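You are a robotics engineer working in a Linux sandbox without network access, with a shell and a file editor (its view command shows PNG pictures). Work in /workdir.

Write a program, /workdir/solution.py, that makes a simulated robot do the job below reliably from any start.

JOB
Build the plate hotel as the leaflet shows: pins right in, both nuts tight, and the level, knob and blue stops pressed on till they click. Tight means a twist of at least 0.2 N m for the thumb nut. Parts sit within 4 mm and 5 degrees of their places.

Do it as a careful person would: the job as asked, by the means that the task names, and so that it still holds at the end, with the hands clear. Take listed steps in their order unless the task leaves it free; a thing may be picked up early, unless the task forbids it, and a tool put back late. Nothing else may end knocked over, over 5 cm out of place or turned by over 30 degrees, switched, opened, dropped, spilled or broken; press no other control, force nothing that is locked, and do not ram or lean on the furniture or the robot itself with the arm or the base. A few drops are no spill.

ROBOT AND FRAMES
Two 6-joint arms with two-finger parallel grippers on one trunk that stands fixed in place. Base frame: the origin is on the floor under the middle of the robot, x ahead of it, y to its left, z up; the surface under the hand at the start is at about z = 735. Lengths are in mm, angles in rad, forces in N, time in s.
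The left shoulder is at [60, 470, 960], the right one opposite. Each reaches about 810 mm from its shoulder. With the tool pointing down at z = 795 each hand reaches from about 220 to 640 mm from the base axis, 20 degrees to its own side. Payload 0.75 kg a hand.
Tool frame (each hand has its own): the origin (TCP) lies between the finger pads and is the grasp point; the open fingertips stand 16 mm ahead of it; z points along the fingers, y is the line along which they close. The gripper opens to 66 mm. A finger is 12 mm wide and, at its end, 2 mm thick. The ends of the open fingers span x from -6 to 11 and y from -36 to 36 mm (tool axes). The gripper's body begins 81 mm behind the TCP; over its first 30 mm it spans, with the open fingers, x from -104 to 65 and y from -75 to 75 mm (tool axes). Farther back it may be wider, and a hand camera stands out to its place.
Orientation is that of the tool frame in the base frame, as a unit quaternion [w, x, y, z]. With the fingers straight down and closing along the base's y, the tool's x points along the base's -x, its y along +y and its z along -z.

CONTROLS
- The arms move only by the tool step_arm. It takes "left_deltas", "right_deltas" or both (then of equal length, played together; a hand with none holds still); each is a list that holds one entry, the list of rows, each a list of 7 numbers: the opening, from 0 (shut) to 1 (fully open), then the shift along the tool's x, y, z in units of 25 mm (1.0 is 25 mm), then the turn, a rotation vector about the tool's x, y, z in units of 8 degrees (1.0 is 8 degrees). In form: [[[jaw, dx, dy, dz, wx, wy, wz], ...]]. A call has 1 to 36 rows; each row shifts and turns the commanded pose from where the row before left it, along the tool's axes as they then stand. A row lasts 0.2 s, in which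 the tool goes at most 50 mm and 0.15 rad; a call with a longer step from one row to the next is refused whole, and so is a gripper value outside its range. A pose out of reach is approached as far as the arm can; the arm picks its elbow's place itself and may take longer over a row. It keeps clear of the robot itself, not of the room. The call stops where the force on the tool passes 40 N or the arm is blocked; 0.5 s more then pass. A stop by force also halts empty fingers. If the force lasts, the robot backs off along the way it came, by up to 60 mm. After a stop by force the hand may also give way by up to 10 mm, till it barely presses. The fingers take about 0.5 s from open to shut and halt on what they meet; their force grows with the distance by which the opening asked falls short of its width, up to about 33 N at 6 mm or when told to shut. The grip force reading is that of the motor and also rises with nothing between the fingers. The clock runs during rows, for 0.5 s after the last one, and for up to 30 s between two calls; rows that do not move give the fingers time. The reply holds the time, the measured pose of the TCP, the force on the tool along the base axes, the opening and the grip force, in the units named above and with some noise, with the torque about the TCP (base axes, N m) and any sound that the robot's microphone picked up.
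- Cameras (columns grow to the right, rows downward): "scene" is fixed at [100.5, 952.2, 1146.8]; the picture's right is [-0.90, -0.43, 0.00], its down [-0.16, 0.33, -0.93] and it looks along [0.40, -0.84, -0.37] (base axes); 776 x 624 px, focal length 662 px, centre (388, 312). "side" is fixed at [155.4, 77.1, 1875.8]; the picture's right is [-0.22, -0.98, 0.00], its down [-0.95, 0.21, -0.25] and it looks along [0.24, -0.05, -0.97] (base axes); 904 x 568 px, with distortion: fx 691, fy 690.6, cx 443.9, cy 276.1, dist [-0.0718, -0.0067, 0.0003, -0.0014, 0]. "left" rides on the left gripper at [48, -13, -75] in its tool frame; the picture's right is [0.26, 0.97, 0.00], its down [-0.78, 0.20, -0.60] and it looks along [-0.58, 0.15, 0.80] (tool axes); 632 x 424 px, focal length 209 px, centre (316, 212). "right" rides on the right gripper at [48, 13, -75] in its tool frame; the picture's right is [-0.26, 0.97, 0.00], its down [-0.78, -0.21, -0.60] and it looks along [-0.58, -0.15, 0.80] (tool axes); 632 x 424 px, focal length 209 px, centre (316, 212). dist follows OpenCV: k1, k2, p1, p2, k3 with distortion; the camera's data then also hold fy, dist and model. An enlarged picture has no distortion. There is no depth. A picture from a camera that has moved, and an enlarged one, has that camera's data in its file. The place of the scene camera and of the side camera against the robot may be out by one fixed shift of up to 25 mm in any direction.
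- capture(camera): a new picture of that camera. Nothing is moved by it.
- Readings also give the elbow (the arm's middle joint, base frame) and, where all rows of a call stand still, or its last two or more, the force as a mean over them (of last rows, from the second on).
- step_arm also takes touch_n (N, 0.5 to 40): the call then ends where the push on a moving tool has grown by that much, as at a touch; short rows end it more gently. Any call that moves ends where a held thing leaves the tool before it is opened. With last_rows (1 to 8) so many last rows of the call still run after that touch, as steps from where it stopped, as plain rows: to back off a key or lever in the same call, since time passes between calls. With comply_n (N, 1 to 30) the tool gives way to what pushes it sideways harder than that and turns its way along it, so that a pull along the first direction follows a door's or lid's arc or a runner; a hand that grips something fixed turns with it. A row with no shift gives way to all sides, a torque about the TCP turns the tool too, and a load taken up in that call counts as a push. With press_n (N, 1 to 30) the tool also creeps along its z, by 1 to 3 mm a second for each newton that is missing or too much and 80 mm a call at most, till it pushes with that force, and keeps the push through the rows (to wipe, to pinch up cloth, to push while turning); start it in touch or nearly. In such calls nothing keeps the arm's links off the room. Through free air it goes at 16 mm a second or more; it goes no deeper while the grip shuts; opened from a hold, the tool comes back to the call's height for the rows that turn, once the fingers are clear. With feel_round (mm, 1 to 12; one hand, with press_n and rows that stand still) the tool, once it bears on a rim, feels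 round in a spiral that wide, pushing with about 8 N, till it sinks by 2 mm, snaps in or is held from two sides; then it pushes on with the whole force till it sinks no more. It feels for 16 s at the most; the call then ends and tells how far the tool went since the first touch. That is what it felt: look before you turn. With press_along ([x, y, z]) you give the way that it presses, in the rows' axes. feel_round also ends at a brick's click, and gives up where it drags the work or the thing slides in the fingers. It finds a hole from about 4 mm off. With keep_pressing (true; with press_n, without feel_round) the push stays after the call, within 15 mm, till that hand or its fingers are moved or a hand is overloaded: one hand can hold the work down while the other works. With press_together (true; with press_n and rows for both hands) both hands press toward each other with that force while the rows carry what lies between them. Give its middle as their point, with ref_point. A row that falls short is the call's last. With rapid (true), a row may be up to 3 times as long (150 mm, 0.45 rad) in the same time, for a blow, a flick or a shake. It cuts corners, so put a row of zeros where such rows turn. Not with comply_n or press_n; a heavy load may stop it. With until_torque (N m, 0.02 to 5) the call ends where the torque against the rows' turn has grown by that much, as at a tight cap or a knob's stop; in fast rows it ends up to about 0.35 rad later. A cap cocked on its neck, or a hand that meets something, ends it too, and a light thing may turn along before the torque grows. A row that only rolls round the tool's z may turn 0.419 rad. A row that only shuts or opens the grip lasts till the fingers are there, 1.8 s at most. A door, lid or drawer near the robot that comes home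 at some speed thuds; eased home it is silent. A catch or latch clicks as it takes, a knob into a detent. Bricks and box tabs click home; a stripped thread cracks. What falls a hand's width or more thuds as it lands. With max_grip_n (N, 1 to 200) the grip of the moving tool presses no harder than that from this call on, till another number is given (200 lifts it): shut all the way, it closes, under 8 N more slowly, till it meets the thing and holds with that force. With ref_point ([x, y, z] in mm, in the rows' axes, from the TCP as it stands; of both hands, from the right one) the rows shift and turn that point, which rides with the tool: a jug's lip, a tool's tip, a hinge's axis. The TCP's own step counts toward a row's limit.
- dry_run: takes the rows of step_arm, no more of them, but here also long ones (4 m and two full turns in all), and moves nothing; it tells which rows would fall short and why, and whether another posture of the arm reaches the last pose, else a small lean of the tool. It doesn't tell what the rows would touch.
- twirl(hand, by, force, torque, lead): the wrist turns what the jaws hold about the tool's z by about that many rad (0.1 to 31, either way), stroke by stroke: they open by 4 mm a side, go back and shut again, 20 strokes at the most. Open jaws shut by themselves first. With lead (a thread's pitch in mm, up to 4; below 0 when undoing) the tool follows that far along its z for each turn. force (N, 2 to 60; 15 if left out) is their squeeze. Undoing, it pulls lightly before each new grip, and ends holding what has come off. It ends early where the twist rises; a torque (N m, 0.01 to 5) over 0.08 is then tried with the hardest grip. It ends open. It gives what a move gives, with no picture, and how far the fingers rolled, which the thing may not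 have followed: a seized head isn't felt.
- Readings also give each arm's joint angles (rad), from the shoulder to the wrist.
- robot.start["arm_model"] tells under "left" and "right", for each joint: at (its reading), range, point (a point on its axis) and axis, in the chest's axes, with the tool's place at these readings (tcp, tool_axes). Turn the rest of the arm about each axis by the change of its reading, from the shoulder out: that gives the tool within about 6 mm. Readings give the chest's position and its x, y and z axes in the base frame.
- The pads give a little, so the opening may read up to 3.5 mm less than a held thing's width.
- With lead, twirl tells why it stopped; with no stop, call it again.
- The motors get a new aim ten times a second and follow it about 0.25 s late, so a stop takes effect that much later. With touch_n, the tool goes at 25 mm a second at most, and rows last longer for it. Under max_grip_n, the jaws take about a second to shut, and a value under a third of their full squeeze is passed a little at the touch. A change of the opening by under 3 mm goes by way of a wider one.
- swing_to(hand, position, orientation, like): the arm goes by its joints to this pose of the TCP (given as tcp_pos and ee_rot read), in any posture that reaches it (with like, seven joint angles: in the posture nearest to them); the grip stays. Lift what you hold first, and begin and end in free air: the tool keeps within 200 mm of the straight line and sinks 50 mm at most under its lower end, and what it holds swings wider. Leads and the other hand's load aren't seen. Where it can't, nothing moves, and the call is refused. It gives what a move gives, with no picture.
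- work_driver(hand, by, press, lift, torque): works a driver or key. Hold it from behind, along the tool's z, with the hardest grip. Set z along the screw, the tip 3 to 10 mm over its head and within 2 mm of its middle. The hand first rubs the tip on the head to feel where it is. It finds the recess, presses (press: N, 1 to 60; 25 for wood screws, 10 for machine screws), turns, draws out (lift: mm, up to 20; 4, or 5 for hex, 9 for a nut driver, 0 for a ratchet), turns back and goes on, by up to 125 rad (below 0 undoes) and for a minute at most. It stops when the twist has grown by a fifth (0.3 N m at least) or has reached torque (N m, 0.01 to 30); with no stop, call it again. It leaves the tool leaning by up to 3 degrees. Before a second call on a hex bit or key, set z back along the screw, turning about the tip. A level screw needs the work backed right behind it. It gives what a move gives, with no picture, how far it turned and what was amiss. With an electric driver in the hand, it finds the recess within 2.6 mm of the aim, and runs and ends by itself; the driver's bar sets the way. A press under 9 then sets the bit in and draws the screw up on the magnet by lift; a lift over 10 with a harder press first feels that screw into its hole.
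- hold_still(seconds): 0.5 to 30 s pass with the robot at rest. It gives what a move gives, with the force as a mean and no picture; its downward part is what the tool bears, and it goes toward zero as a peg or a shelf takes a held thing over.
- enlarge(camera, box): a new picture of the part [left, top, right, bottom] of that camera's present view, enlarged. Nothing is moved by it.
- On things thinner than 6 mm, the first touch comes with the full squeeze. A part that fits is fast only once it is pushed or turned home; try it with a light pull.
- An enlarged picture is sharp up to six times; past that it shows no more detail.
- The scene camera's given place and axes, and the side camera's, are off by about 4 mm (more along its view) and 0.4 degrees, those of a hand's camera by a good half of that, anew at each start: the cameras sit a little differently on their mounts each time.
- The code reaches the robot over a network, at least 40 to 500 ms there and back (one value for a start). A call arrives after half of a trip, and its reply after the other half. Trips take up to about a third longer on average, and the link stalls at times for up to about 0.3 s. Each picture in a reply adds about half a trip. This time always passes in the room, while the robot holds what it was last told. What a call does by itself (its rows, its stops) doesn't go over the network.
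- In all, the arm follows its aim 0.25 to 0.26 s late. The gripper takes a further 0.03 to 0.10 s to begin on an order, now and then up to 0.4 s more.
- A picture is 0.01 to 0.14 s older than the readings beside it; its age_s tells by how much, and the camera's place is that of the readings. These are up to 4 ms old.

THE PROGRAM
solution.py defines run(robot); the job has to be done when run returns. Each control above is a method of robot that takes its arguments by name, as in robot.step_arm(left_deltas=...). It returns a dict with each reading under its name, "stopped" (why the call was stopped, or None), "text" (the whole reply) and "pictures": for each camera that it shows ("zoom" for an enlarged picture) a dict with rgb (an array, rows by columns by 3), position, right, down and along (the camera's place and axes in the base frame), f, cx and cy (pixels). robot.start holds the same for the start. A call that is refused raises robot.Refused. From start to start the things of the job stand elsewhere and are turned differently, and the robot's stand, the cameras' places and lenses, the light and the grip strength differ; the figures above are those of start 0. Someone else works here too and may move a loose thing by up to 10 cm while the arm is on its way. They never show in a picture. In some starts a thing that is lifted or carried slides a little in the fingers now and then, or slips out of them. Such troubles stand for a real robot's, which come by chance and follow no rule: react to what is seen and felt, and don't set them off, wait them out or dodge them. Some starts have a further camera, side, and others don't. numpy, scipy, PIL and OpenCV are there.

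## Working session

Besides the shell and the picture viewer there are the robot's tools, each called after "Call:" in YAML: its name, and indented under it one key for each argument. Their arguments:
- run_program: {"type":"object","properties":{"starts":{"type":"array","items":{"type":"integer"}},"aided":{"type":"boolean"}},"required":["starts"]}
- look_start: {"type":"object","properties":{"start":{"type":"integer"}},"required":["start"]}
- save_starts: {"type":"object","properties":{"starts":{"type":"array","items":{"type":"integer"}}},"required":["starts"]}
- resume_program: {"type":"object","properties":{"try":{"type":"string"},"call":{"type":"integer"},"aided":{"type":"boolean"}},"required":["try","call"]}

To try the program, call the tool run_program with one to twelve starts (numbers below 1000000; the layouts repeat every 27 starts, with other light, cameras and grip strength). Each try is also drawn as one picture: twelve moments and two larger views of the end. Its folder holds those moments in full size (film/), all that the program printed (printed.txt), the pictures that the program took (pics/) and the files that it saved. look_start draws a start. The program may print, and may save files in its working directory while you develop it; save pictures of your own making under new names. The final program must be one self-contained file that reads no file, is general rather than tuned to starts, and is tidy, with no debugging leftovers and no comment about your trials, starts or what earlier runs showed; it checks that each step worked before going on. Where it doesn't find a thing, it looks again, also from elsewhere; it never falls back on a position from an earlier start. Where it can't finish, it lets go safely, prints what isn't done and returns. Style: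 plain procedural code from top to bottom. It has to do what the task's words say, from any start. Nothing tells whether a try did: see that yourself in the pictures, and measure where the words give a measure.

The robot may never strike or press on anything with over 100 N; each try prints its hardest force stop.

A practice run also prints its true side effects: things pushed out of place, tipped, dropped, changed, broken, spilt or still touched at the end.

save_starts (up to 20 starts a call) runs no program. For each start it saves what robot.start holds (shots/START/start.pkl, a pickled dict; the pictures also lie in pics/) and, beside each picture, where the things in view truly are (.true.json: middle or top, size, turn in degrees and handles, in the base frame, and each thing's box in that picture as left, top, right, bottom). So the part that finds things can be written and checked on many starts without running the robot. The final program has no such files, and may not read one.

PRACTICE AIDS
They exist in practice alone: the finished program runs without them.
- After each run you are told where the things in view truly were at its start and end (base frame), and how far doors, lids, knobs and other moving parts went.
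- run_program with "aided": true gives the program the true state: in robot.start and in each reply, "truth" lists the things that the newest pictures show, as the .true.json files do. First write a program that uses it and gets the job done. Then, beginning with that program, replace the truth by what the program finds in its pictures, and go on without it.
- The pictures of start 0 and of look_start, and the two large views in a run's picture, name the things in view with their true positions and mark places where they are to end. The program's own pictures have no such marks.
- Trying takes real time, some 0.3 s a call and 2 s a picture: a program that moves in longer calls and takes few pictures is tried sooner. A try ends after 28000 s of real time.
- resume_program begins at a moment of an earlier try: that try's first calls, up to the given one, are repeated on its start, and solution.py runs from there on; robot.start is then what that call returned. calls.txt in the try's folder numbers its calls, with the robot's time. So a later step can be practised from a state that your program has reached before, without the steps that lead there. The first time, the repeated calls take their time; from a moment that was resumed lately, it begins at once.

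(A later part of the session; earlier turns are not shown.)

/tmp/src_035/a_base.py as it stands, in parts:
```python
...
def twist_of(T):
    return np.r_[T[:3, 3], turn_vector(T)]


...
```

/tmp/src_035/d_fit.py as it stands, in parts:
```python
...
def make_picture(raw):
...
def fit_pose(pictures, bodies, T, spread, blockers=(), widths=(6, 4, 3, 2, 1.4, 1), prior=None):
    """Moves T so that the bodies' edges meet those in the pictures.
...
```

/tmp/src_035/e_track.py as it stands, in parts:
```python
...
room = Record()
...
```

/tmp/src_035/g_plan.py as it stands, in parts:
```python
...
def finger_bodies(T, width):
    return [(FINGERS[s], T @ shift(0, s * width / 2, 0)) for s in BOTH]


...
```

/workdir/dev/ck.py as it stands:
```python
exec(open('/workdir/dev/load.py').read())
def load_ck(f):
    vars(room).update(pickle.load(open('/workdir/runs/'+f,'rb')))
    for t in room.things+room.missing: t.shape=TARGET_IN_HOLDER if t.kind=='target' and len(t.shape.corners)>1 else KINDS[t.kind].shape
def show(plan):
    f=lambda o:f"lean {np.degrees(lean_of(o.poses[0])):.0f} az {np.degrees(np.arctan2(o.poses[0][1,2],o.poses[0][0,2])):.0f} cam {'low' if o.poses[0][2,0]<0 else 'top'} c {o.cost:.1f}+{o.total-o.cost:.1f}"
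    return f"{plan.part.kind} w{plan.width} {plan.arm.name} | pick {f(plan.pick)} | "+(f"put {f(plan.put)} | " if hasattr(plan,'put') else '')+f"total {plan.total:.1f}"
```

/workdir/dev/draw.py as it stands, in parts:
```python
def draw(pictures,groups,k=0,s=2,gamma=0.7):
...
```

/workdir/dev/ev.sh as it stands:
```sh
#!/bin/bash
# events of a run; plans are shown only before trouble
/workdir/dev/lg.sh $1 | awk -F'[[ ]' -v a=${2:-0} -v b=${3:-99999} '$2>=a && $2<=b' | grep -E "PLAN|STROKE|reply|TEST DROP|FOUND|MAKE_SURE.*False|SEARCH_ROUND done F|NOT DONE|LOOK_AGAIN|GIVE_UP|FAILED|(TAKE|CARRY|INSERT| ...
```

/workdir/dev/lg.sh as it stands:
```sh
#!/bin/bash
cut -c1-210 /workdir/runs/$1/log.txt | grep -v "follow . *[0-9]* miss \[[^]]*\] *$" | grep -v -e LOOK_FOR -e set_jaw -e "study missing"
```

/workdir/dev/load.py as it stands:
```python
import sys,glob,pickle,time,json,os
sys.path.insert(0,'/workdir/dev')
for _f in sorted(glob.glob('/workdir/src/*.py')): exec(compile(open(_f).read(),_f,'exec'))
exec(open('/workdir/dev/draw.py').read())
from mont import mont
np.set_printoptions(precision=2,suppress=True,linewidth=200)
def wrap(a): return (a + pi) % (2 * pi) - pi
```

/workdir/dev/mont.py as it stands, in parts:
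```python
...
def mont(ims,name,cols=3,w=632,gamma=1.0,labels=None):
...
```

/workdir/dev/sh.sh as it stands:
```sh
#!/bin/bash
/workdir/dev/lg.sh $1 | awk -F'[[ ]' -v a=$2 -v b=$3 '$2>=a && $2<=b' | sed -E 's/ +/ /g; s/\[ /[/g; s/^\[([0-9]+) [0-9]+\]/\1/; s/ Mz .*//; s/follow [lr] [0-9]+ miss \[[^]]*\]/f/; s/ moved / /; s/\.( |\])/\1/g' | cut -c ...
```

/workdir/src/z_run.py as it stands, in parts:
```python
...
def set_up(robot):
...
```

```bash
cd /workdir; for s in 64 65 73; do echo == $s; bash dev/ev.sh 036_start$s | head -70; grep -E "HAUL" runs/036_start$s/log.txt | cut -c1-170; done
```

```text
== 64
  ok 32:ASID
56 PLAN ASIDE nut@[598 -94] right -> [601 -171 735] t 2.2
     62 glide FAILED
     66 TAKE False
  ok 66:ASID 89:ASID 112:ASID
159 PLAN upright@[496 -323] right -> [474 -94 749] t 0.5
     185 SEARCH_ROUND done False
     185 GIVE_UP None
     205 SEARCH_ROUND done False
     205 LOOK_AGAIN None
     220 FOUND upright [559 -142 760] up [-0 -0 1] yaw -94
     223 FOUND upright [558 -142 761] up [-0 -0 1] yaw -94
  ok 249:upri 272:upri 301:upri 332:pin@ 354:pin@ 387:pin@ 409:pin@ 441:bar@ 463:bar@ 593:nut@ 625:left
731 PLAN None
     732 CHECKPOINT 732 end
  ok
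[134 283]  HAUL from [455. -34.] -90.0 [(array([-60.,  76.]), 4, np.float64(22.0)), (array([138., -60.]), 4, np.float64(0.0))]
[159 321]  HAULED to [401. -31.] -93.0
== 65
  ok 32:ASID
54 PLAN ASIDE bar@[291 -56] left -> [508 425 735] t 0.0
     77 FOUND bar [351 -95 746] up [-0 -0 1] yaw 53
     77 LOOK_AGAIN None
     77 TAKE False
  ok 77:ASID
99 PLAN ASIDE pin@[263 -182] right -> [565 -263 743] t 0.2
     136 reply ['stopped in row 4 (right hand): the held thing left the tool']
     160 reply ['stopped in row 5 (right hand): the held thing left the tool']
     184 reply ['stopped in row 4 (right hand): the held thing left the tool']
     207 reply ['stopped in row 3 (right hand): the held thing left the tool']
     230 reply ['stopped in row 4 (right hand): the held thing left the tool']
     254 reply ['stopped in row 5 (right hand): the held thing left the tool']
     277 reply ['stopped in row 6 (right hand): the held thing left the tool']
     301 reply ['stopped in row 7 (right hand): the held thing left the tool']
308 PLAN ASIDE nut@[619 122] left -> [576 318 735] t 0.8
     345 reply ['stopped in row 4 (right hand): the held thing left the tool']
     366 reply ['stopped in row 5 (right hand): the held thing left the tool']
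     386 reply ['stopped in row 4 (right hand): the held thing left the tool']
     408 reply ['stopped in row 7 (right hand): the held thing left the tool']
     431 reply ['stopped in row 5 (right hand): the held thing left the tool']
     439 travel FAILED
     439 travel FAILED
     441 travel FAILED
     441 travel FAILED
     443 travel FAILED
     443 travel FAILED
     445 travel FAILED
     445 travel FAILED
     447 travel FAILED
     447 travel FAILED
     449 travel FAILED
     449 travel FAILED
     451 travel FAILED
     451 travel FAILED
     453 travel FAILED
     453 travel FAILED
     455 travel FAILED
     455 travel FAILED
     457 travel FAILED
     457 travel FAILED
     459 travel FAILED
     459 travel FAILED
     461 travel FAILED
     461 travel FAILED
     463 travel FAILED
     463 travel FAILED
     465 travel FAILED
     465 travel FAILED
     467 travel FAILED
     467 travel FAILED
     469 travel FAILED
     469 travel FAILED
     471 travel FAILED
     471 travel FAILED
     473 travel FAILED
     473 travel FAILED
     475 travel FAILED
     475 travel FAILED
     477 travel FAILED
     477 travel FAILED
     479 travel FAILED
     479 travel FAILED
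     481 travel FAILED
     481 travel FAILED
     483 travel FAILED
     483 travel FAILED
     485 travel FAILED
     485 travel FAILED
     487 travel FAILED
[120 238]  HAUL from [599. -74.] 1.0 [(array([-60.,  76.]), 12, np.float64(38.0)), (array([-135.,  -60.]), 12, np.float64(30.0))]
[144 277]  HAULED to [589. -65.] 2.0
[144 277]  HAUL from [589. -65.] 2.0 [(array([-60.,  76.]), 12, np.float64(38.0)), (array([-135.,  -60.]), 12, np.float64(30.0))]
[168 303]  HAULED to [578. -58.] 3.0
[168 303]  HAUL from [578. -58.] 3.0 [(array([-60.,  76.]), 12, np.float64(30.0)), (array([-135.,  -60.]), 11, np.float64(30.0))]
[192 328]  HAULED to [572. -54.] 3.0
[192 328]  HAUL from [572. -54.] 3.0 [(array([-60.,  76.]), 12, np.float64(22.0)), (array([-135.,  -60.]), 10, np.float64(30.0))]
[215 354]  HAULED to [568. -50.] 3.0
[215 354]  HAUL from [568. -50.] 3.0 [(array([-60.,  76.]), 12, np.float64(22.0)), (array([-135.,  -60.]), 10, np.float64(30.0))]
[238 379]  HAULED to [559. -44.] 4.0
[238 379]  HAUL from [559. -44.] 4.0 [(array([-60.,  76.]), 12, np.float64(15.0)), (array([-135.,  -60.]), 12, np.float64(22.0))]
[262 412]  HAULED to [544. -37.] 4.0
[262 412]  HAUL from [544. -37.] 4.0 [(array([-60.,  76.]), 12, np.float64(8.0)), (array([-135.,  -60.]), 12, np.float64(15.0))]
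[285 437]  HAULED to [525. -29.] 5.0
[285 437]  HAUL from [525. -29.] 5.0 [(array([60., 76.]), 12, np.float64(38.0)), (array([-135.,  -60.]), 12, np.float64(0.0))]
[308 469]  HAULED to [505. -18.] 9.0
[330 499]  HAUL from [505. -18.] 9.0 [(array([60., 76.]), 12, np.float64(30.0)), (array([-135.,  -60.]), 12, np.float64(0.0))]
[353 530]  HAULED to [498. -11.] 11.0
[353 530]  HAUL from [498. -11.] 11.0 [(array([60., 76.]), 12, np.float64(30.0)), (array([-135.,  -60.]), 12, np.float64(0.0))]
[373 564]  HAULED to [485.  -1.] 15.0
[373 564]  HAUL from [485.  -1.] 15.0 [(array([60., 76.]), 12, np.float64(30.0)), (array([-135.,  -60.]), 12, np.float64(0.0))]
[394 594]  HAULED to [473.   7.] 18.0
[394 594]  HAUL from [473.   7.] 18.0 [(array([60., 76.]), 12, np.float64(22.0)), (array([-135.,  -60.]), 12, np.float64(0.0))]
[415 628]  HAULED to [455.   9.] 19.0
[415 628]  HAUL from [455.   9.] 19.0 [(array([60., 76.]), 12, np.float64(30.0)), (array([-135.,  -60.]), 12, np.float64(0.0))]
[439 661]  HAULED to [452.   3.] 20.0
[439 661]  HAUL from [452.   3.] 20.0 [(array([-60.,  76.]), 11, np.float64(45.0)), (array([138., -60.]), 12, np.float64(53.0))]
[441 661]  HAULED to [452.   3.] 20.0
[441 661]  HAUL from [452.   3.] 20.0 [(array([-60.,  76.]), 11, np.float64(45.0)), (array([138., -60.]), 12, np.float64(53.0))]
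[443 661]  HAULED to [452.   3.] 20.0
[443 661]  HAUL from [452.   3.] 20.0 [(array([-60.,  76.]), 11, np.float64(45.0)), (array([138., -60.]), 12, np.float64(53.0))]
[445 661]  HAULED to [451.   3.] 20.0
[445 661]  HAUL from [451.   3.] 20.0 [(array([-60.,  76.]), 11, np.float64(45.0)), (array([138., -60.]), 12, np.float64(53.0))]
[447 661]  HAULED to [452.   3.] 20.0
[447 661]  HAUL from [452.   3.] 20.0 [(array([-60.,  76.]), 11, np.float64(45.0)), (array([138., -60.]), 12, np.float64(53.0))]
[449 661]  HAULED to [452.   3.] 20.0
[449 661]  HAUL from [452.   3.] 20.0 [(array([-60.,  76.]), 11, np.float64(45.0)), (array([138., -60.]), 12, np.float64(53.0))]
[451 661]  HAULED to [452.   3.] 20.0
[451 661]  HAUL from [452.   3.] 20.0 [(array([-60.,  76.]), 11, np.float64(45.0)), (array([138., -60.]), 12, np.float64(53.0))]
[453 661]  HAULED to [452.   3.] 20.0
[453 661]  HAUL from [452.   3.] 20.0 [(array([-60.,  76.]), 11, np.float64(45.0)), (array([138., -60.]), 12, np.float64(53.0))]
[455 661]  HAULED to [452.   3.] 20.0
[455 661]  HAUL from [452.   3.] 20.0 [(array([-60.,  76.]), 11, np.float64(45.0)), (array([138., -60.]), 12, np.float64(53.0))]
[457 661]  HAULED to [452.   3.] 20.0
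[457 661]  HAUL from [452.   3.] 20.0 [(array([-60.,  76.]), 11, np.float64(45.0)), (array([138., -60.]), 12, np.float64(53.0))]
[459 661]  HAULED to [452.   3.] 20.0
[459 661]  HAUL from [452.   3.] 20.0 [(array([-60.,  76.]), 11, np.float64(45.0)), (array([138., -60.]), 12, np.float64(53.0))]
[461 661]  HAULED to [452.   3.] 20.0
[461 661]  HAUL from [452.   3.] 20.0 [(array([-60.,  76.]), 11, np.float64(45.0)), (array([138., -60.]), 12, np.float64(53.0))]
[463 661]  HAULED to [452.   3.] 20.0
[463 661]  HAUL from [452.   3.] 20.0 [(array([-60.,  76.]), 11, np.float64(45.0)), (array([138., -60.]), 12, np.float64(53.0))]
[465 661]  HAULED to [452.   3.] 20.0
[465 661]  HAUL from [452.   3.] 20.0 [(array([-60.,  76.]), 11, np.float64(45.0)), (array([138., -60.]), 12, np.float64(53.0))]
[467 661]  HAULED to [452.   3.] 20.0
[467 661]  HAUL from [452.   3.] 20.0 [(array([-60.,  76.]), 11, np.float64(45.0)), (array([138., -60.]), 12, np.float64(53.0))]
[469 661]  HAULED to [452.   3.] 20.0
[469 661]  HAUL from [452.   3.] 20.0 [(array([-60.,  76.]), 11, np.float64(45.0)), (array([138., -60.]), 12, np.float64(53.0))]
[471 661]  HAULED to [452.   3.] 20.0
[471 661]  HAUL from [452.   3.] 20.0 [(array([-60.,  76.]), 11, np.float64(45.0)), (array([138., -60.]), 12, np.float64(53.0))]
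[473 661]  HAULED to [452.   3.] 20.0
[473 661]  HAUL from [452.   3.] 20.0 [(array([-60.,  76.]), 11, np.float64(45.0)), (array([138., -60.]), 12, np.float64(53.0))]
[475 661]  HAULED to [452.   3.] 20.0
[475 661]  HAUL from [452.   3.] 20.0 [(array([-60.,  76.]), 11, np.float64(45.0)), (array([138., -60.]), 12, np.float64(53.0))]
[477 661]  HAULED to [452.   3.] 20.0
[477 661]  HAUL from [452.   3.] 20.0 [(array([-60.,  76.]), 11, np.float64(45.0)), (array([138., -60.]), 12, np.float64(53.0))]
[479 661]  HAULED to [452.   3.] 20.0
[479 661]  HAUL from [452.   3.] 20.0 [(array([-60.,  76.]), 11, np.float64(45.0)), (array([138., -60.]), 12, np.float64(53.0))]
[481 661]  HAULED to [452.   3.] 20.0
[481 661]  HAUL from [452.   3.] 20.0 [(array([-60.,  76.]), 11, np.float64(45.0)), (array([138., -60.]), 12, np.float64(53.0))]
[483 661]  HAULED to [452.   3.] 20.0
[483 661]  HAUL from [452.   3.] 20.0 [(array([-60.,  76.]), 11, np.float64(45.0)), (array([138., -60.]), 12, np.float64(53.0))]
[485 661]  HAULED to [452.   3.] 20.0
[485 661]  HAUL from [452.   3.] 20.0 [(array([-60.,  76.]), 11, np.float64(45.0)), (array([138., -60.]), 12, np.float64(53.0))]
[487 661]  HAULED to [452.   3.] 20.0
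[487 661]  HAUL from [452.   3.] 20.0 [(array([-60.,  76.]), 11, np.float64(45.0)), (array([138., -60.]), 12, np.float64(53.0))]
[489 661]  HAULED to [452.   3.] 20.0
[489 661]  HAUL from [452.   3.] 20.0 [(array([-60.,  76.]), 11, np.float64(45.0)), (array([138., -60.]), 12, np.float64(53.0))]
[491 661]  HAULED to [452.   3.] 20.0
[491 661]  HAUL from [452.   3.] 20.0 [(array([-60.,  76.]), 11, np.float64(45.0)), (array([138., -60.]), 12, np.float64(53.0))]
[493 661]  HAULED to [452.   3.] 20.0
== 73
32 PLAN ASIDE nest@[283 -176] right -> [632 -281 735] t 0.2
     48 LOOK_AGAIN None
     48 TAKE False
48 PLAN ASIDE nest@[288 -180] right -> [606 -293 735] t 0.0
     66 LOOK_AGAIN None
     66 TAKE False
  ok 66:ASID
87 PLAN ASIDE upright@[431 -237] right -> [421 -318 742] t 0.0
     95 reply ['stopped in row 1 (right hand): the force on the tool passed its limit at 40 N (the reading']
     107 LOOK_AGAIN None
     107 TAKE False
107 PLAN ASIDE upright@[426 -233] right -> [633 -246 742] t 0.0
     115 reply ['stopped in row 1 (right hand): the force on the tool passed its limit at 43 N (the reading']
     119 TAKE False
119 PLAN ASIDE upright@[427 -232] right -> [543 -251 742] t 0.2
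     127 reply ['stopped in row 1 (right hand): the force on the tool passed its limit at 40 N (the reading']
     139 LOOK_AGAIN None
     139 TAKE False
139 PLAN ASIDE upright@[422 -234] right -> [658 -244 742] t 0.6
     145 reply ['stopped in row 2 (right hand): the force on the tool passed its limit at 40 N (the reading']
     145 glide FAILED
     149 TAKE False
149 PLAN ASIDE upright@[421 -233] right -> [619 -284 742] t 0.8
     169 LOOK_AGAIN None
     169 TAKE False
169 PLAN ASIDE upright@[422 -232] right -> [578 -303 742] t 1.1
     177 reply ['stopped in row 1 (right hand): the force on the tool passed its limit at 40 N (the reading']
     189 LOOK_AGAIN None
     189 TAKE False
189 PLAN ASIDE upright@[418 -234] right -> [452 -317 742] t 1.6
     209 LOOK_AGAIN None
     209 TAKE False
209 PLAN ASIDE upright@[417 -235] right -> [583 -232 742] t 1.6
     217 reply ['stopped in row 1 (right hand): the force on the tool passed its limit at 42 N (the reading']
     221 TAKE False
221 PLAN ASIDE upright@[418 -234] right -> [456 -337 742] t 1.1
     239 LOOK_AGAIN None
     239 TAKE False
239 PLAN ASIDE upright@[420 -235] right -> [471 -278 742] t 2.2
     259 LOOK_AGAIN None
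     259 TAKE False
259 PLAN ASIDE upright@[414 -236] right -> [497 -270 742] t 2.5
     267 reply ['stopped in row 1 (right hand): the force on the tool passed its limit at 41 N (the reading']
     271 TAKE False
271 PLAN ASIDE upright@[410 -238] right -> [716 -350 742] t 1.2
     278 reply ['stopped in row 2 (right hand): the force on the tool passed its limit at 44 N (the reading']
     278 glide FAILED
     282 TAKE False
282 PLAN ASIDE upright@[414 -230] right -> [396 -278 742] t 1.6
     290 reply ['stopped in row 1 (right hand): the force on the tool passed its limit at 43 N (the reading']
     294 TAKE False
294 PLAN ASIDE upright@[405 -237] right -> [446 -292 742] t 1.7
     302 reply ['stopped in row 1 (right hand): the force on the tool passed its limit at 40 N (the reading']
     306 TAKE False
  ok 306:ASID 329:ASID 354:ASID
379 PLAN ASIDE nut@[511 -166] right -> [426 -299 735] t 0.0
     399 LOOK_AGAIN None
     399 TAKE False
  ok 399:ASID
422 PLAN ASIDE stop@[568 -186] right -> [399 -269 735] t 0.1
     460 reply ['stopped in row 10 (left hand): the force on the tool passed its limit at 40 N (the reading']
     482 reply ['stopped in row 18 (left hand): the held thing left the tool']
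     527 reply ['stopped in row 1 (right hand): the force on the tool passed its limit at 40 N (the reading']
     550 reply ['stopped in row 4 (left hand): the held thing left the tool']
     561 LOOK_AGAIN None
     576 reply ['stopped in row 11 (right hand): the force on the tool passed its limit at 40 N (the readin']
     622 reply ['stopped in row 1 (right hand): the force on the tool passed its limit at 40 N (the reading']
     647 reply ['stopped in row 6 (right hand): the force on the tool passed its limit at 41 N (the reading']
     670 reply ['stopped in row 1 (right hand): the force on the tool passed its limit at 40 N (the reading']
     692 reply ['stopped in row 1 (right hand): the force on the tool passed its limit at 40 N (the reading']
[445 648]  HAUL from [462.  13.] 173.0 [(array([138., -60.]), 12, np.float64(8.0)), (array([-60.,  76.]), 12, np.float64(23.0))]
[468 681]  HAULED to [441. -23.] 174.0
[468 681]  HAUL from [441. -23.] 174.0 [(array([138., -60.]), 11, np.float64(23.0)), (array([-60.,  76.]), 12, np.float64(30.0))]
[490 708]  HAULED to [450. -30.] -155.0
[490 708]  HAUL from [450. -30.] -155.0 [(array([138., -60.]), 6, np.float64(23.0)), (array([-60.,  76.]), 8, np.float64(30.0))]
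[511 732]  HAULED to [453. -39.] -127.0
[511 732]  HAUL from [453. -39.] -127.0 [(array([-135.,  -60.]), 7, np.float64(0.0)), (array([138., -60.]), 7, np.float64(0.0))]
[535 762]  HAULED to [453. -39.] -127.0
[535 762]  HAUL from [453. -39.] -127.0 [(array([-135.,  -60.]), 7, np.float64(0.0)), (array([138., -60.]), 7, np.float64(0.0))]
[561 789]  HAULED to [452. -37.] -126.0
[561 789]  HAUL from [452. -37.] -126.0 [(array([-135.,  -60.]), 7, np.float64(0.0)), (array([138., -60.]), 7, np.float64(0.0))]
[584 816]  HAULED to [430. -21.] -113.0
[584 816]  HAUL from [430. -21.] -113.0 [(array([-135.,  -60.]), 5, np.float64(0.0)), (array([138., -60.]), 5, np.float64(0.0))]
[608 841]  HAULED to [431. -21.] -113.0
[608 841]  HAUL from [431. -21.] -113.0 [(array([-135.,  -60.]), 5, np.float64(0.0)), (array([138., -60.]), 5, np.float64(0.0))]
[630 861]  HAULED to [431. -21.] -113.0
[630 861]  HAUL from [431. -21.] -113.0 [(array([-135.,  -60.]), 5, np.float64(0.0)), (array([138., -60.]), 5, np.float64(0.0))]
[655 887]  HAULED to [430. -21.] -113.0
[655 887]  HAUL from [430. -21.] -113.0 [(array([-135.,  -60.]), 5, np.float64(0.0)), (array([138., -60.]), 5, np.float64(0.0))]
[678 910]  HAULED to [431. -21.] -113.0
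[678 910]  HAUL from [431. -21.] -113.0 [(array([-135.,  -60.]), 5, np.float64(0.0)), (array([138., -60.]), 5, np.float64(0.0))]
[700 931]  HAULED to [431. -21.] -113.0
[700 931]  HAUL from [431. -21.] -113.0 [(array([-135.,  -60.]), 5, np.float64(0.0)), (array([138., -60.]), 5, np.float64(0.0))]
[723 953]  HAULED to [431. -21.] -113.0
[723 953]  HAUL from [431. -21.] -113.0 [(array([-135.,  -60.]), 5, np.float64(0.0)), (array([138., -60.]), 5, np.float64(0.0))]
[746 978]  HAULED to [430. -21.] -114.0
[746 978]  HAUL from [430. -21.] -114.0 [(array([-135.,  -60.]), 5, np.float64(0.0)), (array([138., -60.]), 5, np.float64(0.0))]
[770 1001]  HAULED to [431. -20.] -114.0
[770 1001]  HAUL from [431. -20.] -114.0 [(array([-135.,  -60.]), 5, np.float64(0.0)), (array([138., -60.]), 5, np.float64(0.0))]
[794 1027]  HAULED to [440. -23.] -97.0
[794 1027]  HAUL from [440. -23.] -97.0 [(array([-60.,  76.]), 2, np.float64(30.0)), (array([138., -60.]), 2, np.float64(0.0))]
[817 1052]  HAULED to [440. -22.] -97.0
```

```bash
cd /workdir; bash dev/sh.sh 036_start73 0 108 | cut -c1-130 | head -90
```

```text
32 SURVEY None
32 PLAN ASIDE nest@[283 -176] right -> [632 -281 735] | pick lean 15 az 0 cam low c 0.1+0.0 | put lean 15 az 10 cam low c 0.1+0.0 
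35 see nest True [6 -7.6 0.4] 0.9 n 275 0.87/271/46 0.87/272/23 0.88/273/6
38 GRASP True
40 see nest False [-0 0 0] 0.0 n 161 0.75/110/56 0.73/111/42 0.95/141/41
42 see nest False [-0 -0 -0] 0.0 n 161 0.75/109/57 0.72/110/43 0.94/139/41
48 see nest True [-6.3 -2.5 -2.1] 0.6 n 402 0.89/350/31 0.89/352/16 0.89/352/7
48 LOOK_AGAIN None
48 TAKE False
48 PLAN ASIDE nest@[288 -180] right -> [606 -293 735] | pick lean 1 az 10 cam top c 0.0+0.0 | put lean 0 az 0 cam top c 0.0+0.0 | 
51 see nest True [-2.4 4.3 -0.7] 0.4 n 320 0.86/306/20 0.86/306/9 0.87/305/2
54 GRASP True
57 see nest False [-0 0 -0] 0.0 n 270 0.80/232/75 0.86/238/74 0.89/261/41
60 see nest False [0 -0 0] 0.0 n 270 0.82/233/76 0.90/243/77 0.89/264/41
66 see nest True [-0.2 0.6 -2.7] 0.9 n 350 0.93/318/15 0.92/317/11 0.93/319/9
66 LOOK_AGAIN None
66 TAKE False
66 PLAN ASIDE nest@[288 -178] right -> [388 -423 735] | pick lean 1 az 3 cam low c 0.0+0.0 | put lean 0 az 0 cam top c 0.0+0.0 | t
69 see nest True [3.5 -2.2 -0.7] 0.5 n 199 0.91/172/20 0.91/173/10 0.91/174/5
72 GRASP True
75 see nest True [-8.6 -2.6 0 ] 7.4 n 110 0.45/47/33 0.69/60/32 0.79/67/12
75 TAKE True
76 f off [1.8 1 29.5] rot [0.1 -0.1 0.2] w 29.7 F [-4 -0 0]
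76 CARRY True
78 see nest True [-0.2 -0.1 -0.1] 0.2 n 104 0.67/65/1 0.74/70/2 0.86/69/1
79 f off [-1 1.4 8 ] rot [0.2 -0.2 0 ] w 29.7 F [-3 -1 12]
80 f off [-1.1 1.6 7.7] rot [0.3 -0 0 ] w 29.7 F [-4 0 18]
81 f off [-1.3 1.8 7.7] rot [0.3 0.5 -0.1] w 29.7 F [-6 -1 23]
82 shove None w 26.1 off [-1.4 2.7 -2.3] rot [0.6 0.1 -0.1] w 26.1 F [-5 1 15]
83 relax None w 26.1 off [-1.3 2.8 -2.3] rot [0.7 0.1 -0.1] w 26.1 F [-7 0 16]
87 see nest True [9 -2.1 1.3] 2.6 n 161 0.97/143/5 0.96/144/4 0.96/144/2
87 PLAN ASIDE upright@[431 -237] right -> [421 -318 742] | pick lean 0 az 2 cam top c 0.0+0.0 | put lean 0 az -179 cam top c 0.0+0
90 see upright True [-9.7 0.8 -0.2] 0.3 n 329 0.92/276/10 0.92/275/8 0.92/275/3
95 reply ['stopped in row 1 (right hand): the force on the tool passed its limit at 40 N (the reading']
95 GRASP True
98 see upright False [0 -0 0] 0.0 n 321 0.90/241/104 0.91/243/88 0.91/243/37
101 see upright False [-0 -0 -0] 0.0 n 321 0.89/240/104 0.90/242/88 0.90/241/37
107 see upright True [-4.4 3.7 -4.2] 1.3 n 359 0.91/322/48 0.91/323/31 0.91/307/23
107 LOOK_AGAIN None
107 TAKE False
107 PLAN ASIDE upright@[426 -233] right -> [633 -246 742] | pick lean 1 az 72 cam low c 0.0+0.0 | put lean 0 az 178 cam top c 0.0+
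```

```bash
cd /workdir; cat src/e_track.py; cat > /tmp/a.py <<'E'
exec(open('/workdir/dev/ck.py').read())
import re
for run in '036_start73','036_start74','036_start54':
  cks=sorted(int(re.findall(r'ck_(\d+)',f)[0]) for f in glob.glob(f'runs/{run}/ck_*.pkl'))
  for c in cks[:2]+cks[4:5]+cks[-1:]:
    load_ck(f'{run}/ck_{c}.pkl')
    print(run,c,'stand',twist_of(room.things[0].local).round(3)[2])
    for a in room.arms: print('  ',a.name,np.degrees(a.offsets).round(1),twist_of(a.parent.local)[:3].round(1),(twist_of(inv(a.mount)@a.camera.local)*[1,1,1,57,57,57]).round(1))
E
python /tmp/a.py
```

```text
# ---------------------------------------------------------------- where everything is
# Arms, cameras and things are nodes of a tree; each has a pose in its parent. One Kalman
# filter holds the errors of all these poses, six for a node. An arm's are its joint offsets.

room = Record()


def adjoint(T):
    A = np.kron(np.eye(2), T[:3, :3])
    A[:3, 3:] = np.cross(T[:3, 3], T[:3, :3].T).T
    return A


def spread_at(frame, spread):
    """The covariance of a twist whose deviations are given in another frame of the same body."""
    A = adjoint(frame) * spread
    return A @ A.T


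def add_node(parent, local, spread, **more):
    count = len(room.cov)
    node = Record(slot=slice(count, count + 6), parent=parent, local=local, basis=np.eye(6), offsets=None)
    vars(node).update(more)
    room.cov = np.pad(room.cov, (0, 6))
    room.cov[node.slot, node.slot] = np.diag(np.square(spread))
    room.nodes.append(node)
    return node


def place(node):
    return node.local if node.parent is None else place(node.parent) @ node.local


def rates(node):
    """How the node's twist, in its own frame, depends on the filter's errors."""
    if node is None:
        return np.zeros((6, len(room.cov)))
    J = adjoint(inv(node.local)) @ rates(node.parent)
    J[:, node.slot] += node.basis
    return J


def relative(node, base):
    """The node's pose as seen from base, and the rates of that pose."""
    Z = place(node) if base is None else inv(place(base)) @ place(node)
    return Z, rates(node) - adjoint(inv(Z)) @ rates(base)


def correct(H, S, change, cov):
    """Takes in that the quantity with rates H and covariance S changed and now has this covariance."""
    gain = room.cov @ H.T @ inv(S)
    errors = gain @ change
    room.cov = room.cov - gain @ (S - cov) @ gain.T
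    room.cov = (room.cov + room.cov.T) / 2
    for node in room.nodes:
        if node.offsets is None:
            node.local = node.local @ twist_pose(errors[node.slot])
        else:
            node.offsets = node.offsets + errors[node.slot]
            node.local = tool_pose(node, node.q + node.offsets)


def measure(node, base, Z, noise):
    """Takes in that the node stands at Z in base, give or take the covariance noise."""
    believed, H = relative(node, base)
    S = H @ room.cov @ H.T + noise
    correct(H, S, twist_of(inv(believed) @ Z), np.zeros((6, 6)))


def loosen(node, noise, kept=1.0):
    """Lets the node's own pose stray by the covariance noise; kept is the share that it remembers."""
    room.cov[node.slot] *= kept
    room.cov[:, node.slot] *= kept
    room.cov[node.slot, node.slot] += noise


def hand_over(node, parent):
    """From now on the node rides with this parent."""
    local, H = relative(node, parent)
    A = np.eye(len(room.cov))
    A[node.slot] = H
    room.cov = A @ room.cov @ A.T
    node.parent, node.local = parent, local


def add_thing(kind, parent, local, spread=(0,) * 6):
    thing = add_node(parent, local, spread, kind=kind, shape=KINDS[kind].shape, built=False, fast=False,
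                     fallen=False, home=None)
    room.things.append(thing)
    return thing


def body_of(thing):
    return thing.shape, place(thing)


def centre_of(thing):
    return apply(place(thing), middle_of(thing.shape))


def upright_frame(thing):
    """The frame at the thing's middle that has the room's axes, in the thing's own frame."""
    return pose(place(thing)[:3, :3].T, middle_of(thing.shape))


def things_of(kind, built=False):
    return [t for t in room.things if t.kind == kind and t.built == built]


def rides_on(thing, node):
    return thing is not None and (thing is node or rides_on(thing.parent, node))
036_start73 32 stand -0.577
   left [-1.6 -0.5  0.6  2.7  3.8  2.7] [ 0.4 -1.  -0.9] [ 1.8  2.2 -0.3 -0.1 -0.2  0.2]
   right [ 1.1 -1.1  0.3  0.6 -1.3  0.1] [-2.6 -0.8  0.9] [ 1.   1.1  3.5 -0.   0.2 -0.5]
036_start73 48 stand 0.255
   left [-1.8 -0.5  0.6  2.7  3.8  2.7] [ 0.4 -1.1 -1.5] [ 1.8  2.1 -0.3 -0.1 -0.2  0.2]
   right [ 1.3 -0.3 -0.7  0.4 -1.3  0.1] [-3.4 -0.9  1.6] [ 0.9  1.1  3.5  0.   0.3 -0.5]
036_start73 107 stand 0.496
   left [-1.7 -0.4  0.6  2.7  3.8  2.7] [ 0.1 -1.  -1.6] [ 1.8  2.1 -0.3 -0.1 -0.2  0.2]
   right [ 1.3 -0.2 -0.7  0.3 -1.3  0.1] [-4.3 -0.6  1.6] [ 1.2  1.   3.2  0.1  0.3 -0.3]
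036_start73 1109 stand 2.7
   left [-1.9 -0.3 -0.   2.5  4.1  2.5] [-1.2 -1.  -3.8] [ 1.5  1.6 -0.  -0.1 -0.   0.2]
   right [ 1.4  0.1 -0.8  0.2 -2.  -0.6] [-6.5 -1.4  3.8] [ 2.7  0.2  1.2  0.2  0.1 -0.1]
036_start74 32 stand 1.237
   left [-0.5 -0.5  0.2  2.2  1.1  1.2] [-0.2  0.1 -0.4] [ 1.5  1.5 -3.2  0.1 -0.1 -0. ]
   right [-1.  -0.5  0.3  3.4  1.4 -0.9] [-1.5 -1.   0.5] [ 0.1  0.6 -0.8 -0.1 -0.2 -0.1]
036_start74 55 stand 0.449
   left [-0.5 -0.5  0.2  2.2  1.1  1.2] [-0.1  0.2 -0. ] [ 1.5  1.5 -3.2  0.1 -0.1 -0. ]
   right [-1.  -0.5  0.1  3.4  1.6 -0.9] [-1.5 -1.   0.1] [ 0.2  0.6 -0.8 -0.1 -0.2 -0.1]
036_start74 120 stand 1.146
   left [-0.5 -0.5  0.2  2.2  1.1  1.2] [-0.4  0.  -0.2] [ 1.4  1.4 -3.2  0.1 -0.1 -0. ]
   right [-1.  -0.4  0.   3.3  1.6 -0.8] [-2.  -0.7  0.3] [ 0.3  0.6 -0.8 -0.1 -0.2 -0.1]
036_start74 1483 stand 1.918
   left [-0.5 -0.8  0.5  2.1  1.   1.3] [-1.3  0.3 -0.9] [ 1.5  1.3 -3.4  0.1 -0.1  0. ]
   right [-0.8 -0.5  0.   3.3  1.5 -0.9] [-3.9 -0.5  1. ] [ 0.1  0.4 -1.2 -0.1 -0.1 -0.1]
036_start54 32 stand -1.974
   left [-1.1 -0.8  0.8  3.6  1.   4.4] [ 0.1 -1.6 -0.8] [-0.2  3.5  0.3 -0.2 -0.1 -0. ]
   right [ 0.3 -0.1  0.3 -0.3 -2.3  0.5] [-4.1 -1.   0.8] [ 3.   0.8 -0.6 -0.  -0.1 -0.1]
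036_start54 53 stand -1.935
   left [-1.1 -0.8  0.8  3.6  1.   4.4] [ 0.1 -1.7 -0.9] [-0.2  3.5  0.3 -0.2 -0.1 -0. ]
   right [ 0.3 -0.1  0.3 -0.3 -2.3  0.4] [-4.4 -1.   0.9] [ 3.1  0.7 -0.6 -0.  -0.1 -0.1]
036_start54 121 stand -1.162
   left [-1.  -0.4  0.4  3.6  1.1  4.4] [-0.2 -1.6 -0.5] [-0.3  3.5  0.4 -0.1 -0.  -0. ]
   right [ 0.2  0.1  0.1 -0.3 -2.3  0.4] [-4.7 -0.9  0.5] [ 3.2  0.7 -0.6 -0.  -0.1 -0. ]
036_start54 1241 stand -0.283
   left [-0.9 -0.3  0.   3.4  1.2  4.4] [-1.6 -2.6 -0.8] [-0.5  3.3  0.9 -0.1  0.   0. ]
   right [ 0.3  0.2 -0.1 -0.5 -2.4  0.4] [-7.3 -1.1  0.8] [ 3.1  0.6 -0.7 -0.   0.  -0.1]
```

Call:
save_starts:
  starts: [73]

```text
shots/73: start.pkl, pics/000_scene.true.json, pics/000_right.true.json, pics/000_left.true.json, pics/000_side.true.json
```

```bash
cd /workdir; cat src/d_fit.py; cat dev/draw.py dev/pm.py; ls shots | tr '\n' ' '
```

```text
# ---------------------------------------------------------------- fitting shapes to pictures
# Poses here are in the camera's frame: x right, y down, z along the view.

def make_picture(raw):
    rgb = np.asarray(raw["rgb"])[..., :3]
    tone = np.log(cv2.GaussianBlur(rgb.astype(np.float32), (0, 0), 0.7) + 25)
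    return Record(rgb=rgb, tone=tone, f=float(raw["f"]), size=np.array(rgb.shape[1::-1]),
                  centre=np.array([raw["cx"], raw["cy"]]) - 0.5,
                  pose=pose(Rotation.from_matrix(np.array([raw["right"], raw["down"], raw["along"]]).T)
                            .as_matrix(), raw["position"]))


def project(picture, points):
    return points[..., :2] / np.maximum(points[..., 2:], 1e-3) * picture.f + picture.centre


def in_picture(picture, points, margin=4):
    uv = project(picture, points)
    return (points[..., 2] > 20) & (uv > margin).all(-1) & (uv < picture.size - 1 - margin).all(-1)


def read_pixels(image, uv):
    flat = uv.reshape(len(uv), -1, 2).astype(np.float32)
    found = cv2.remap(image, flat, None, cv2.INTER_LINEAR, borderMode=cv2.BORDER_REPLICATE)
    return found.reshape(uv.shape[:-1] + image.shape[2:])


def unhidden(points, blockers):
    """Which camera-frame points no blocker (shape, pose, margin) hides."""
    free = np.ones(len(points), bool)
    for shape, T, margin in blockers:
        back = inv(T)
        eye, local = back[:3, 3], apply(back, points)
        rate = np.where(np.abs(local - eye) < 1e-6, 1e-6, local - eye)
        t = np.sort([(shape.lo - 2 * margin - eye) / rate, (shape.hi + 2 * margin - eye) / rate], axis=0)
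        near = free & (np.maximum(t[0].max(1), 0) < np.minimum(t[1].min(1), 1))
        if near.any():
            free[near] = ~sight_blocked(shape, eye, local[near], margin).any(1)
    return free


def edges_in_view(pictures, bodies, T, blockers, spacing=3.5):
    """The visible edge samples of bodies [(shape, pose in T's frame)].

    Rows of [point, tangent, sort, index of the sharpest picture of it]. The sort is 1 for
    an outline, 2 for a hole or a printed line and else 0.
    """
    rows = []
    for i, (shape, B) in enumerate(bodies):
        eye = inv(T @ B)[:3, 3]
        S = facing_edges(shape, eye)
        X = apply(T @ B, S[:, :3])
        which, scale = np.full(len(S), -1), np.zeros(len(S))
        for k in np.argsort([p.f for p in pictures]):
            seen = in_picture(pictures[k], X)
            which[seen], scale[seen] = k, pictures[k].f / X[seen, 2]
        keep = np.arange(len(S)) * 0.618034 % 1 < 2 * scale / spacing
        if keep.any():
            S, X, which = S[keep], X[keep], which[keep]
            own = sight_blocked(shape, eye, S[:, :3])
            keep = ~(own & (S[:, 12:13] != np.arange(own.shape[1]))).any(1)
            others = [(s, T @ C, -0.2) for j, (s, C) in enumerate(bodies) if j != i]
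            keep[keep] = unhidden(X[keep], list(blockers) + others)
            sort = np.where(S[:, 12] < own.shape[1], S[:, 13], 2)
            rows.append(np.c_[apply(B, S[:, :3]), S[:, 3:6] @ B[:3, :3].T, sort, which][keep])
    return np.vstack(rows + [np.zeros((0, 8))])


def edge_geometry(picture, S, T):
    """Pixel, normal and the normal's rate of change with a twist of T, for each sample."""
    X, D = apply(T, S[:, :3]), S[:, 3:6] @ T[:3, :3].T
    tangent = D[:, :2] - X[:, :2] * D[:, 2:] / X[:, 2:]
    usable = norm(tangent, axis=1) > 0.25
    normal = unit(tangent) @ [[0, 1], [-1, 0]]
    slope = np.c_[normal, -(normal * X[:, :2]).sum(1) / X[:, 2]] * picture.f / X[:, 2:] @ T[:3, :3]
    return project(picture, X), normal, np.c_[slope, np.cross(S[:, :3], slope)], usable


def edge_peaks(picture, uv, normal, reach):
    """Where along each normal the picture has an edge, and how distinct it is (0 to 1)."""
    across = np.arange(-reach - 2, reach + 3.0)
    tangent = normal @ [[0, 1], [-1, 0]]
    grid = (uv[:, None, None] + across[None, :, None, None] * normal[:, None, None]
            + np.array([-1.5, 0, 1.5])[None, None, :, None] * tangent[:, None, None])
    tone = read_pixels(picture.tone, grid)
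    mean = tone.mean(2)
    step = norm(mean[:, 2:] - mean[:, :-2], axis=2) / 2
    skew = norm(tone[:, 1:-1, 2] - tone[:, 1:-1, 0], axis=2) / 3
    left, mid, right = step[:, :-2], step[:, 1:-1], step[:, 2:]
    peak = (mid >= left) & (mid > right) & (skew[:, 1:-1] < 0.5 * mid + 0.004)
    offset = across[2:-2] + 0.5 * (left - right) / np.minimum(left - 2 * mid + right, -1e-6) * peak
    strength = np.maximum(mid - 0.015, 0)
    return offset, peak * strength / (strength + 0.06)


def edge_equations(pictures, S, T, width):
    """Soft matches of the samples to picture edges about width pixels off."""
    J, miss, weight = np.zeros((len(S), 6)), np.zeros(len(S)), np.zeros(len(S))
    usable = np.zeros(len(S), bool)
    for k, picture in enumerate(pictures):
        mine = S[:, 7] == k
        if mine.any():
            uv, normal, J[mine], usable[mine] = edge_geometry(picture, S[mine], T)
            offset, strength = edge_peaks(picture, uv, normal, int(2.5 * width + 1))
            belief = strength * np.exp(-0.5 * (offset / width) ** 2)
            total = belief.sum(1)
            miss[mine] = (belief * offset).sum(1) / (total + 1e-9)
            weight[mine] = total / (total + 0.25) * usable[mine]
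    return J, miss, weight, usable


def slide_to_fit(picture, shape, T, blockers, spread):
    """T slid to where most of the shape's edges meet the picture's.

    It slides along its own axes, and along the twist by which the covariance spread moves it most.
    """
    S = edges_in_view([picture], [(shape, np.eye(4))], T, blockers, 2.5)
    S = S[::len(S) // 150 + 1]
    if len(S) < 8:
        return T
    J = edge_geometry(picture, S, T)[2]
    rates, twists = np.linalg.eig(spread @ J.T @ J / len(S))
    loosest = twists[:, rates.real.argmax()].real
    loosest = loosest / np.percentile(np.abs(J @ loosest), 80)
    moves = [shift(axis * d) for axis in np.eye(3) for d in np.arange(-12, 12, 0.6)]
    moves += [screw_pose(loosest * d) for d in np.arange(-45, 45, 1.2)]
    rows = np.vstack([np.c_[apply(M, S[:, :3]), S[:, 3:6] @ M[:3, :3].T, S[:, 6:]] for M in moves])
    return T @ moves[edge_equations([picture], rows, T, 1)[2].reshape(len(moves), -1).sum(1).argmax()]


def fit_pose(pictures, bodies, T, spread, blockers=(), widths=(6, 4, 3, 2, 1.4, 1), prior=None):
    """Moves T so that the bodies' edges meet those in the pictures.

    spread gives the prior's deviations for a twist of T (or its covariance). Returns the
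    pose, its covariance, the count of outline samples and the share of them that was matched,
    a score for the edges found, and a proof that also counts those not found against it.
    """
    prior = T if prior is None else prior
    spread = np.asarray(spread, float)
    belief = inv(spread if spread.ndim == 2 else np.diag(spread ** 2))
    result = Record(pose=T, cov=inv(belief), match=0.0, count=0, score=0.0, proof=0.0)
    for stage, width in enumerate(widths):
        if stage % 2 == 0:
            S = edges_in_view(pictures, bodies, T, blockers)
            if len(S) < 8:
                return result
        for _ in range(3):
            J, miss, weight, usable = edge_equations(pictures, S, T, width)
            w = weight / (1.5 * max(width, 1)) ** 2
            info = (J.T * w) @ J + belief
            step = np.linalg.solve(info, J.T @ (w * miss) - belief @ twist_of(inv(prior) @ T))
            T = T @ twist_pose(step)
            if np.abs(J @ step).mean() < 0.05 * width:
                break
    outline = usable & (S[:, 6] == 1)
    return Record(pose=T, cov=inv(info), count=int(outline.sum()), score=float(weight.sum()),
                  proof=float(weight.sum() - 0.25 * (usable & (S[:, 6] > 0)).sum()),
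                  match=float((weight[outline] > 0.4).mean()) if outline.any() else 0.0)


def draw(pictures,groups,k=0,s=2,gamma=0.7):
    p=pictures[k]
    im=cv2.resize((255*(p.rgb/255.)**gamma).astype(np.uint8),None,fx=s,fy=s,interpolation=cv2.INTER_CUBIC)
    for g in groups:
        bodies,T=g[:2];bl=g[2] if len(g)>2 else ()
        S=edges_in_view([p],bodies,T,bl)
        if not len(S): continue
        J,miss,w,us=edge_equations([p],S,T,1)
        uv=(project(p,apply(T,S[:,:3]))+0.5)*s-0.5
        for u,ww in zip(uv,w): cv2.circle(im,(int(u[0]*8),int(u[1]*8)),8,(0,255,0) if ww>0.4 else (255,0,0),-1,cv2.LINE_AA,3)
    return im
import sys,glob,cv2
sys.path.insert(0,'/workdir/dev')
from mont import mont
fs=[glob.glob(f'/workdir/runs/{sys.argv[1]}/pics/{int(n):03d}_*.png')[0] for n in sys.argv[2:]]
mont([cv2.imread(f)[...,::-1] for f in fs],'/workdir/v/a.png',cols=3 if len(fs)>4 else 2,w=500 if len(fs)>4 else 632,gamma=0.8,labels=sys.argv[2:])
0 10 11 12 13 14 15 16 17 18 19 2 20 21 22 23 24 25 26 27 28 3 30 31 4 5 55 6 7 73 8 9 
```

```bash
cd /workdir; cat > /tmp/a.py <<'E'
exec(open('/workdir/dev/ck.py').read())
st=pickle.load(open('shots/73/start.pkl','rb'));set_up(Record(start=st));ims=[]
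for a in room.arms:
    p=make_picture(st['pictures'][a.name]);Z=inv(a.camera.local)
    print(a.name,a.width,(twist_of(inv(a.mount)@a.camera.local)*[1,1,1,57,57,57]).round(1),np.sqrt(np.diag(room.cov[a.camera.slot,a.camera.slot])))
    f=fit_pose([p],finger_bodies(np.eye(4),a.width),Z,[1e-3]*3+[1e-5]*3,(),(1,));print(f.match,f.count)
    ims.append(draw([p],[(finger_bodies(np.eye(4),a.width),Z)]))
mont(ims,'v/a.png',cols=1,w=1264)
E
python /tmp/a.py
```

```text
left 66.0 [ 2.3  2.1 -0.4 -0.3 -0.5  0.1] [0.34 0.24 0.19 0.   0.   0.  ]
0.6767676767676768 396
right 66.0 [ 0.9  1.   3.7 -0.1  0.3 -0.5] [0.36 0.26 0.21 0.   0.   0.  ]
0.6344086021505376 372
```

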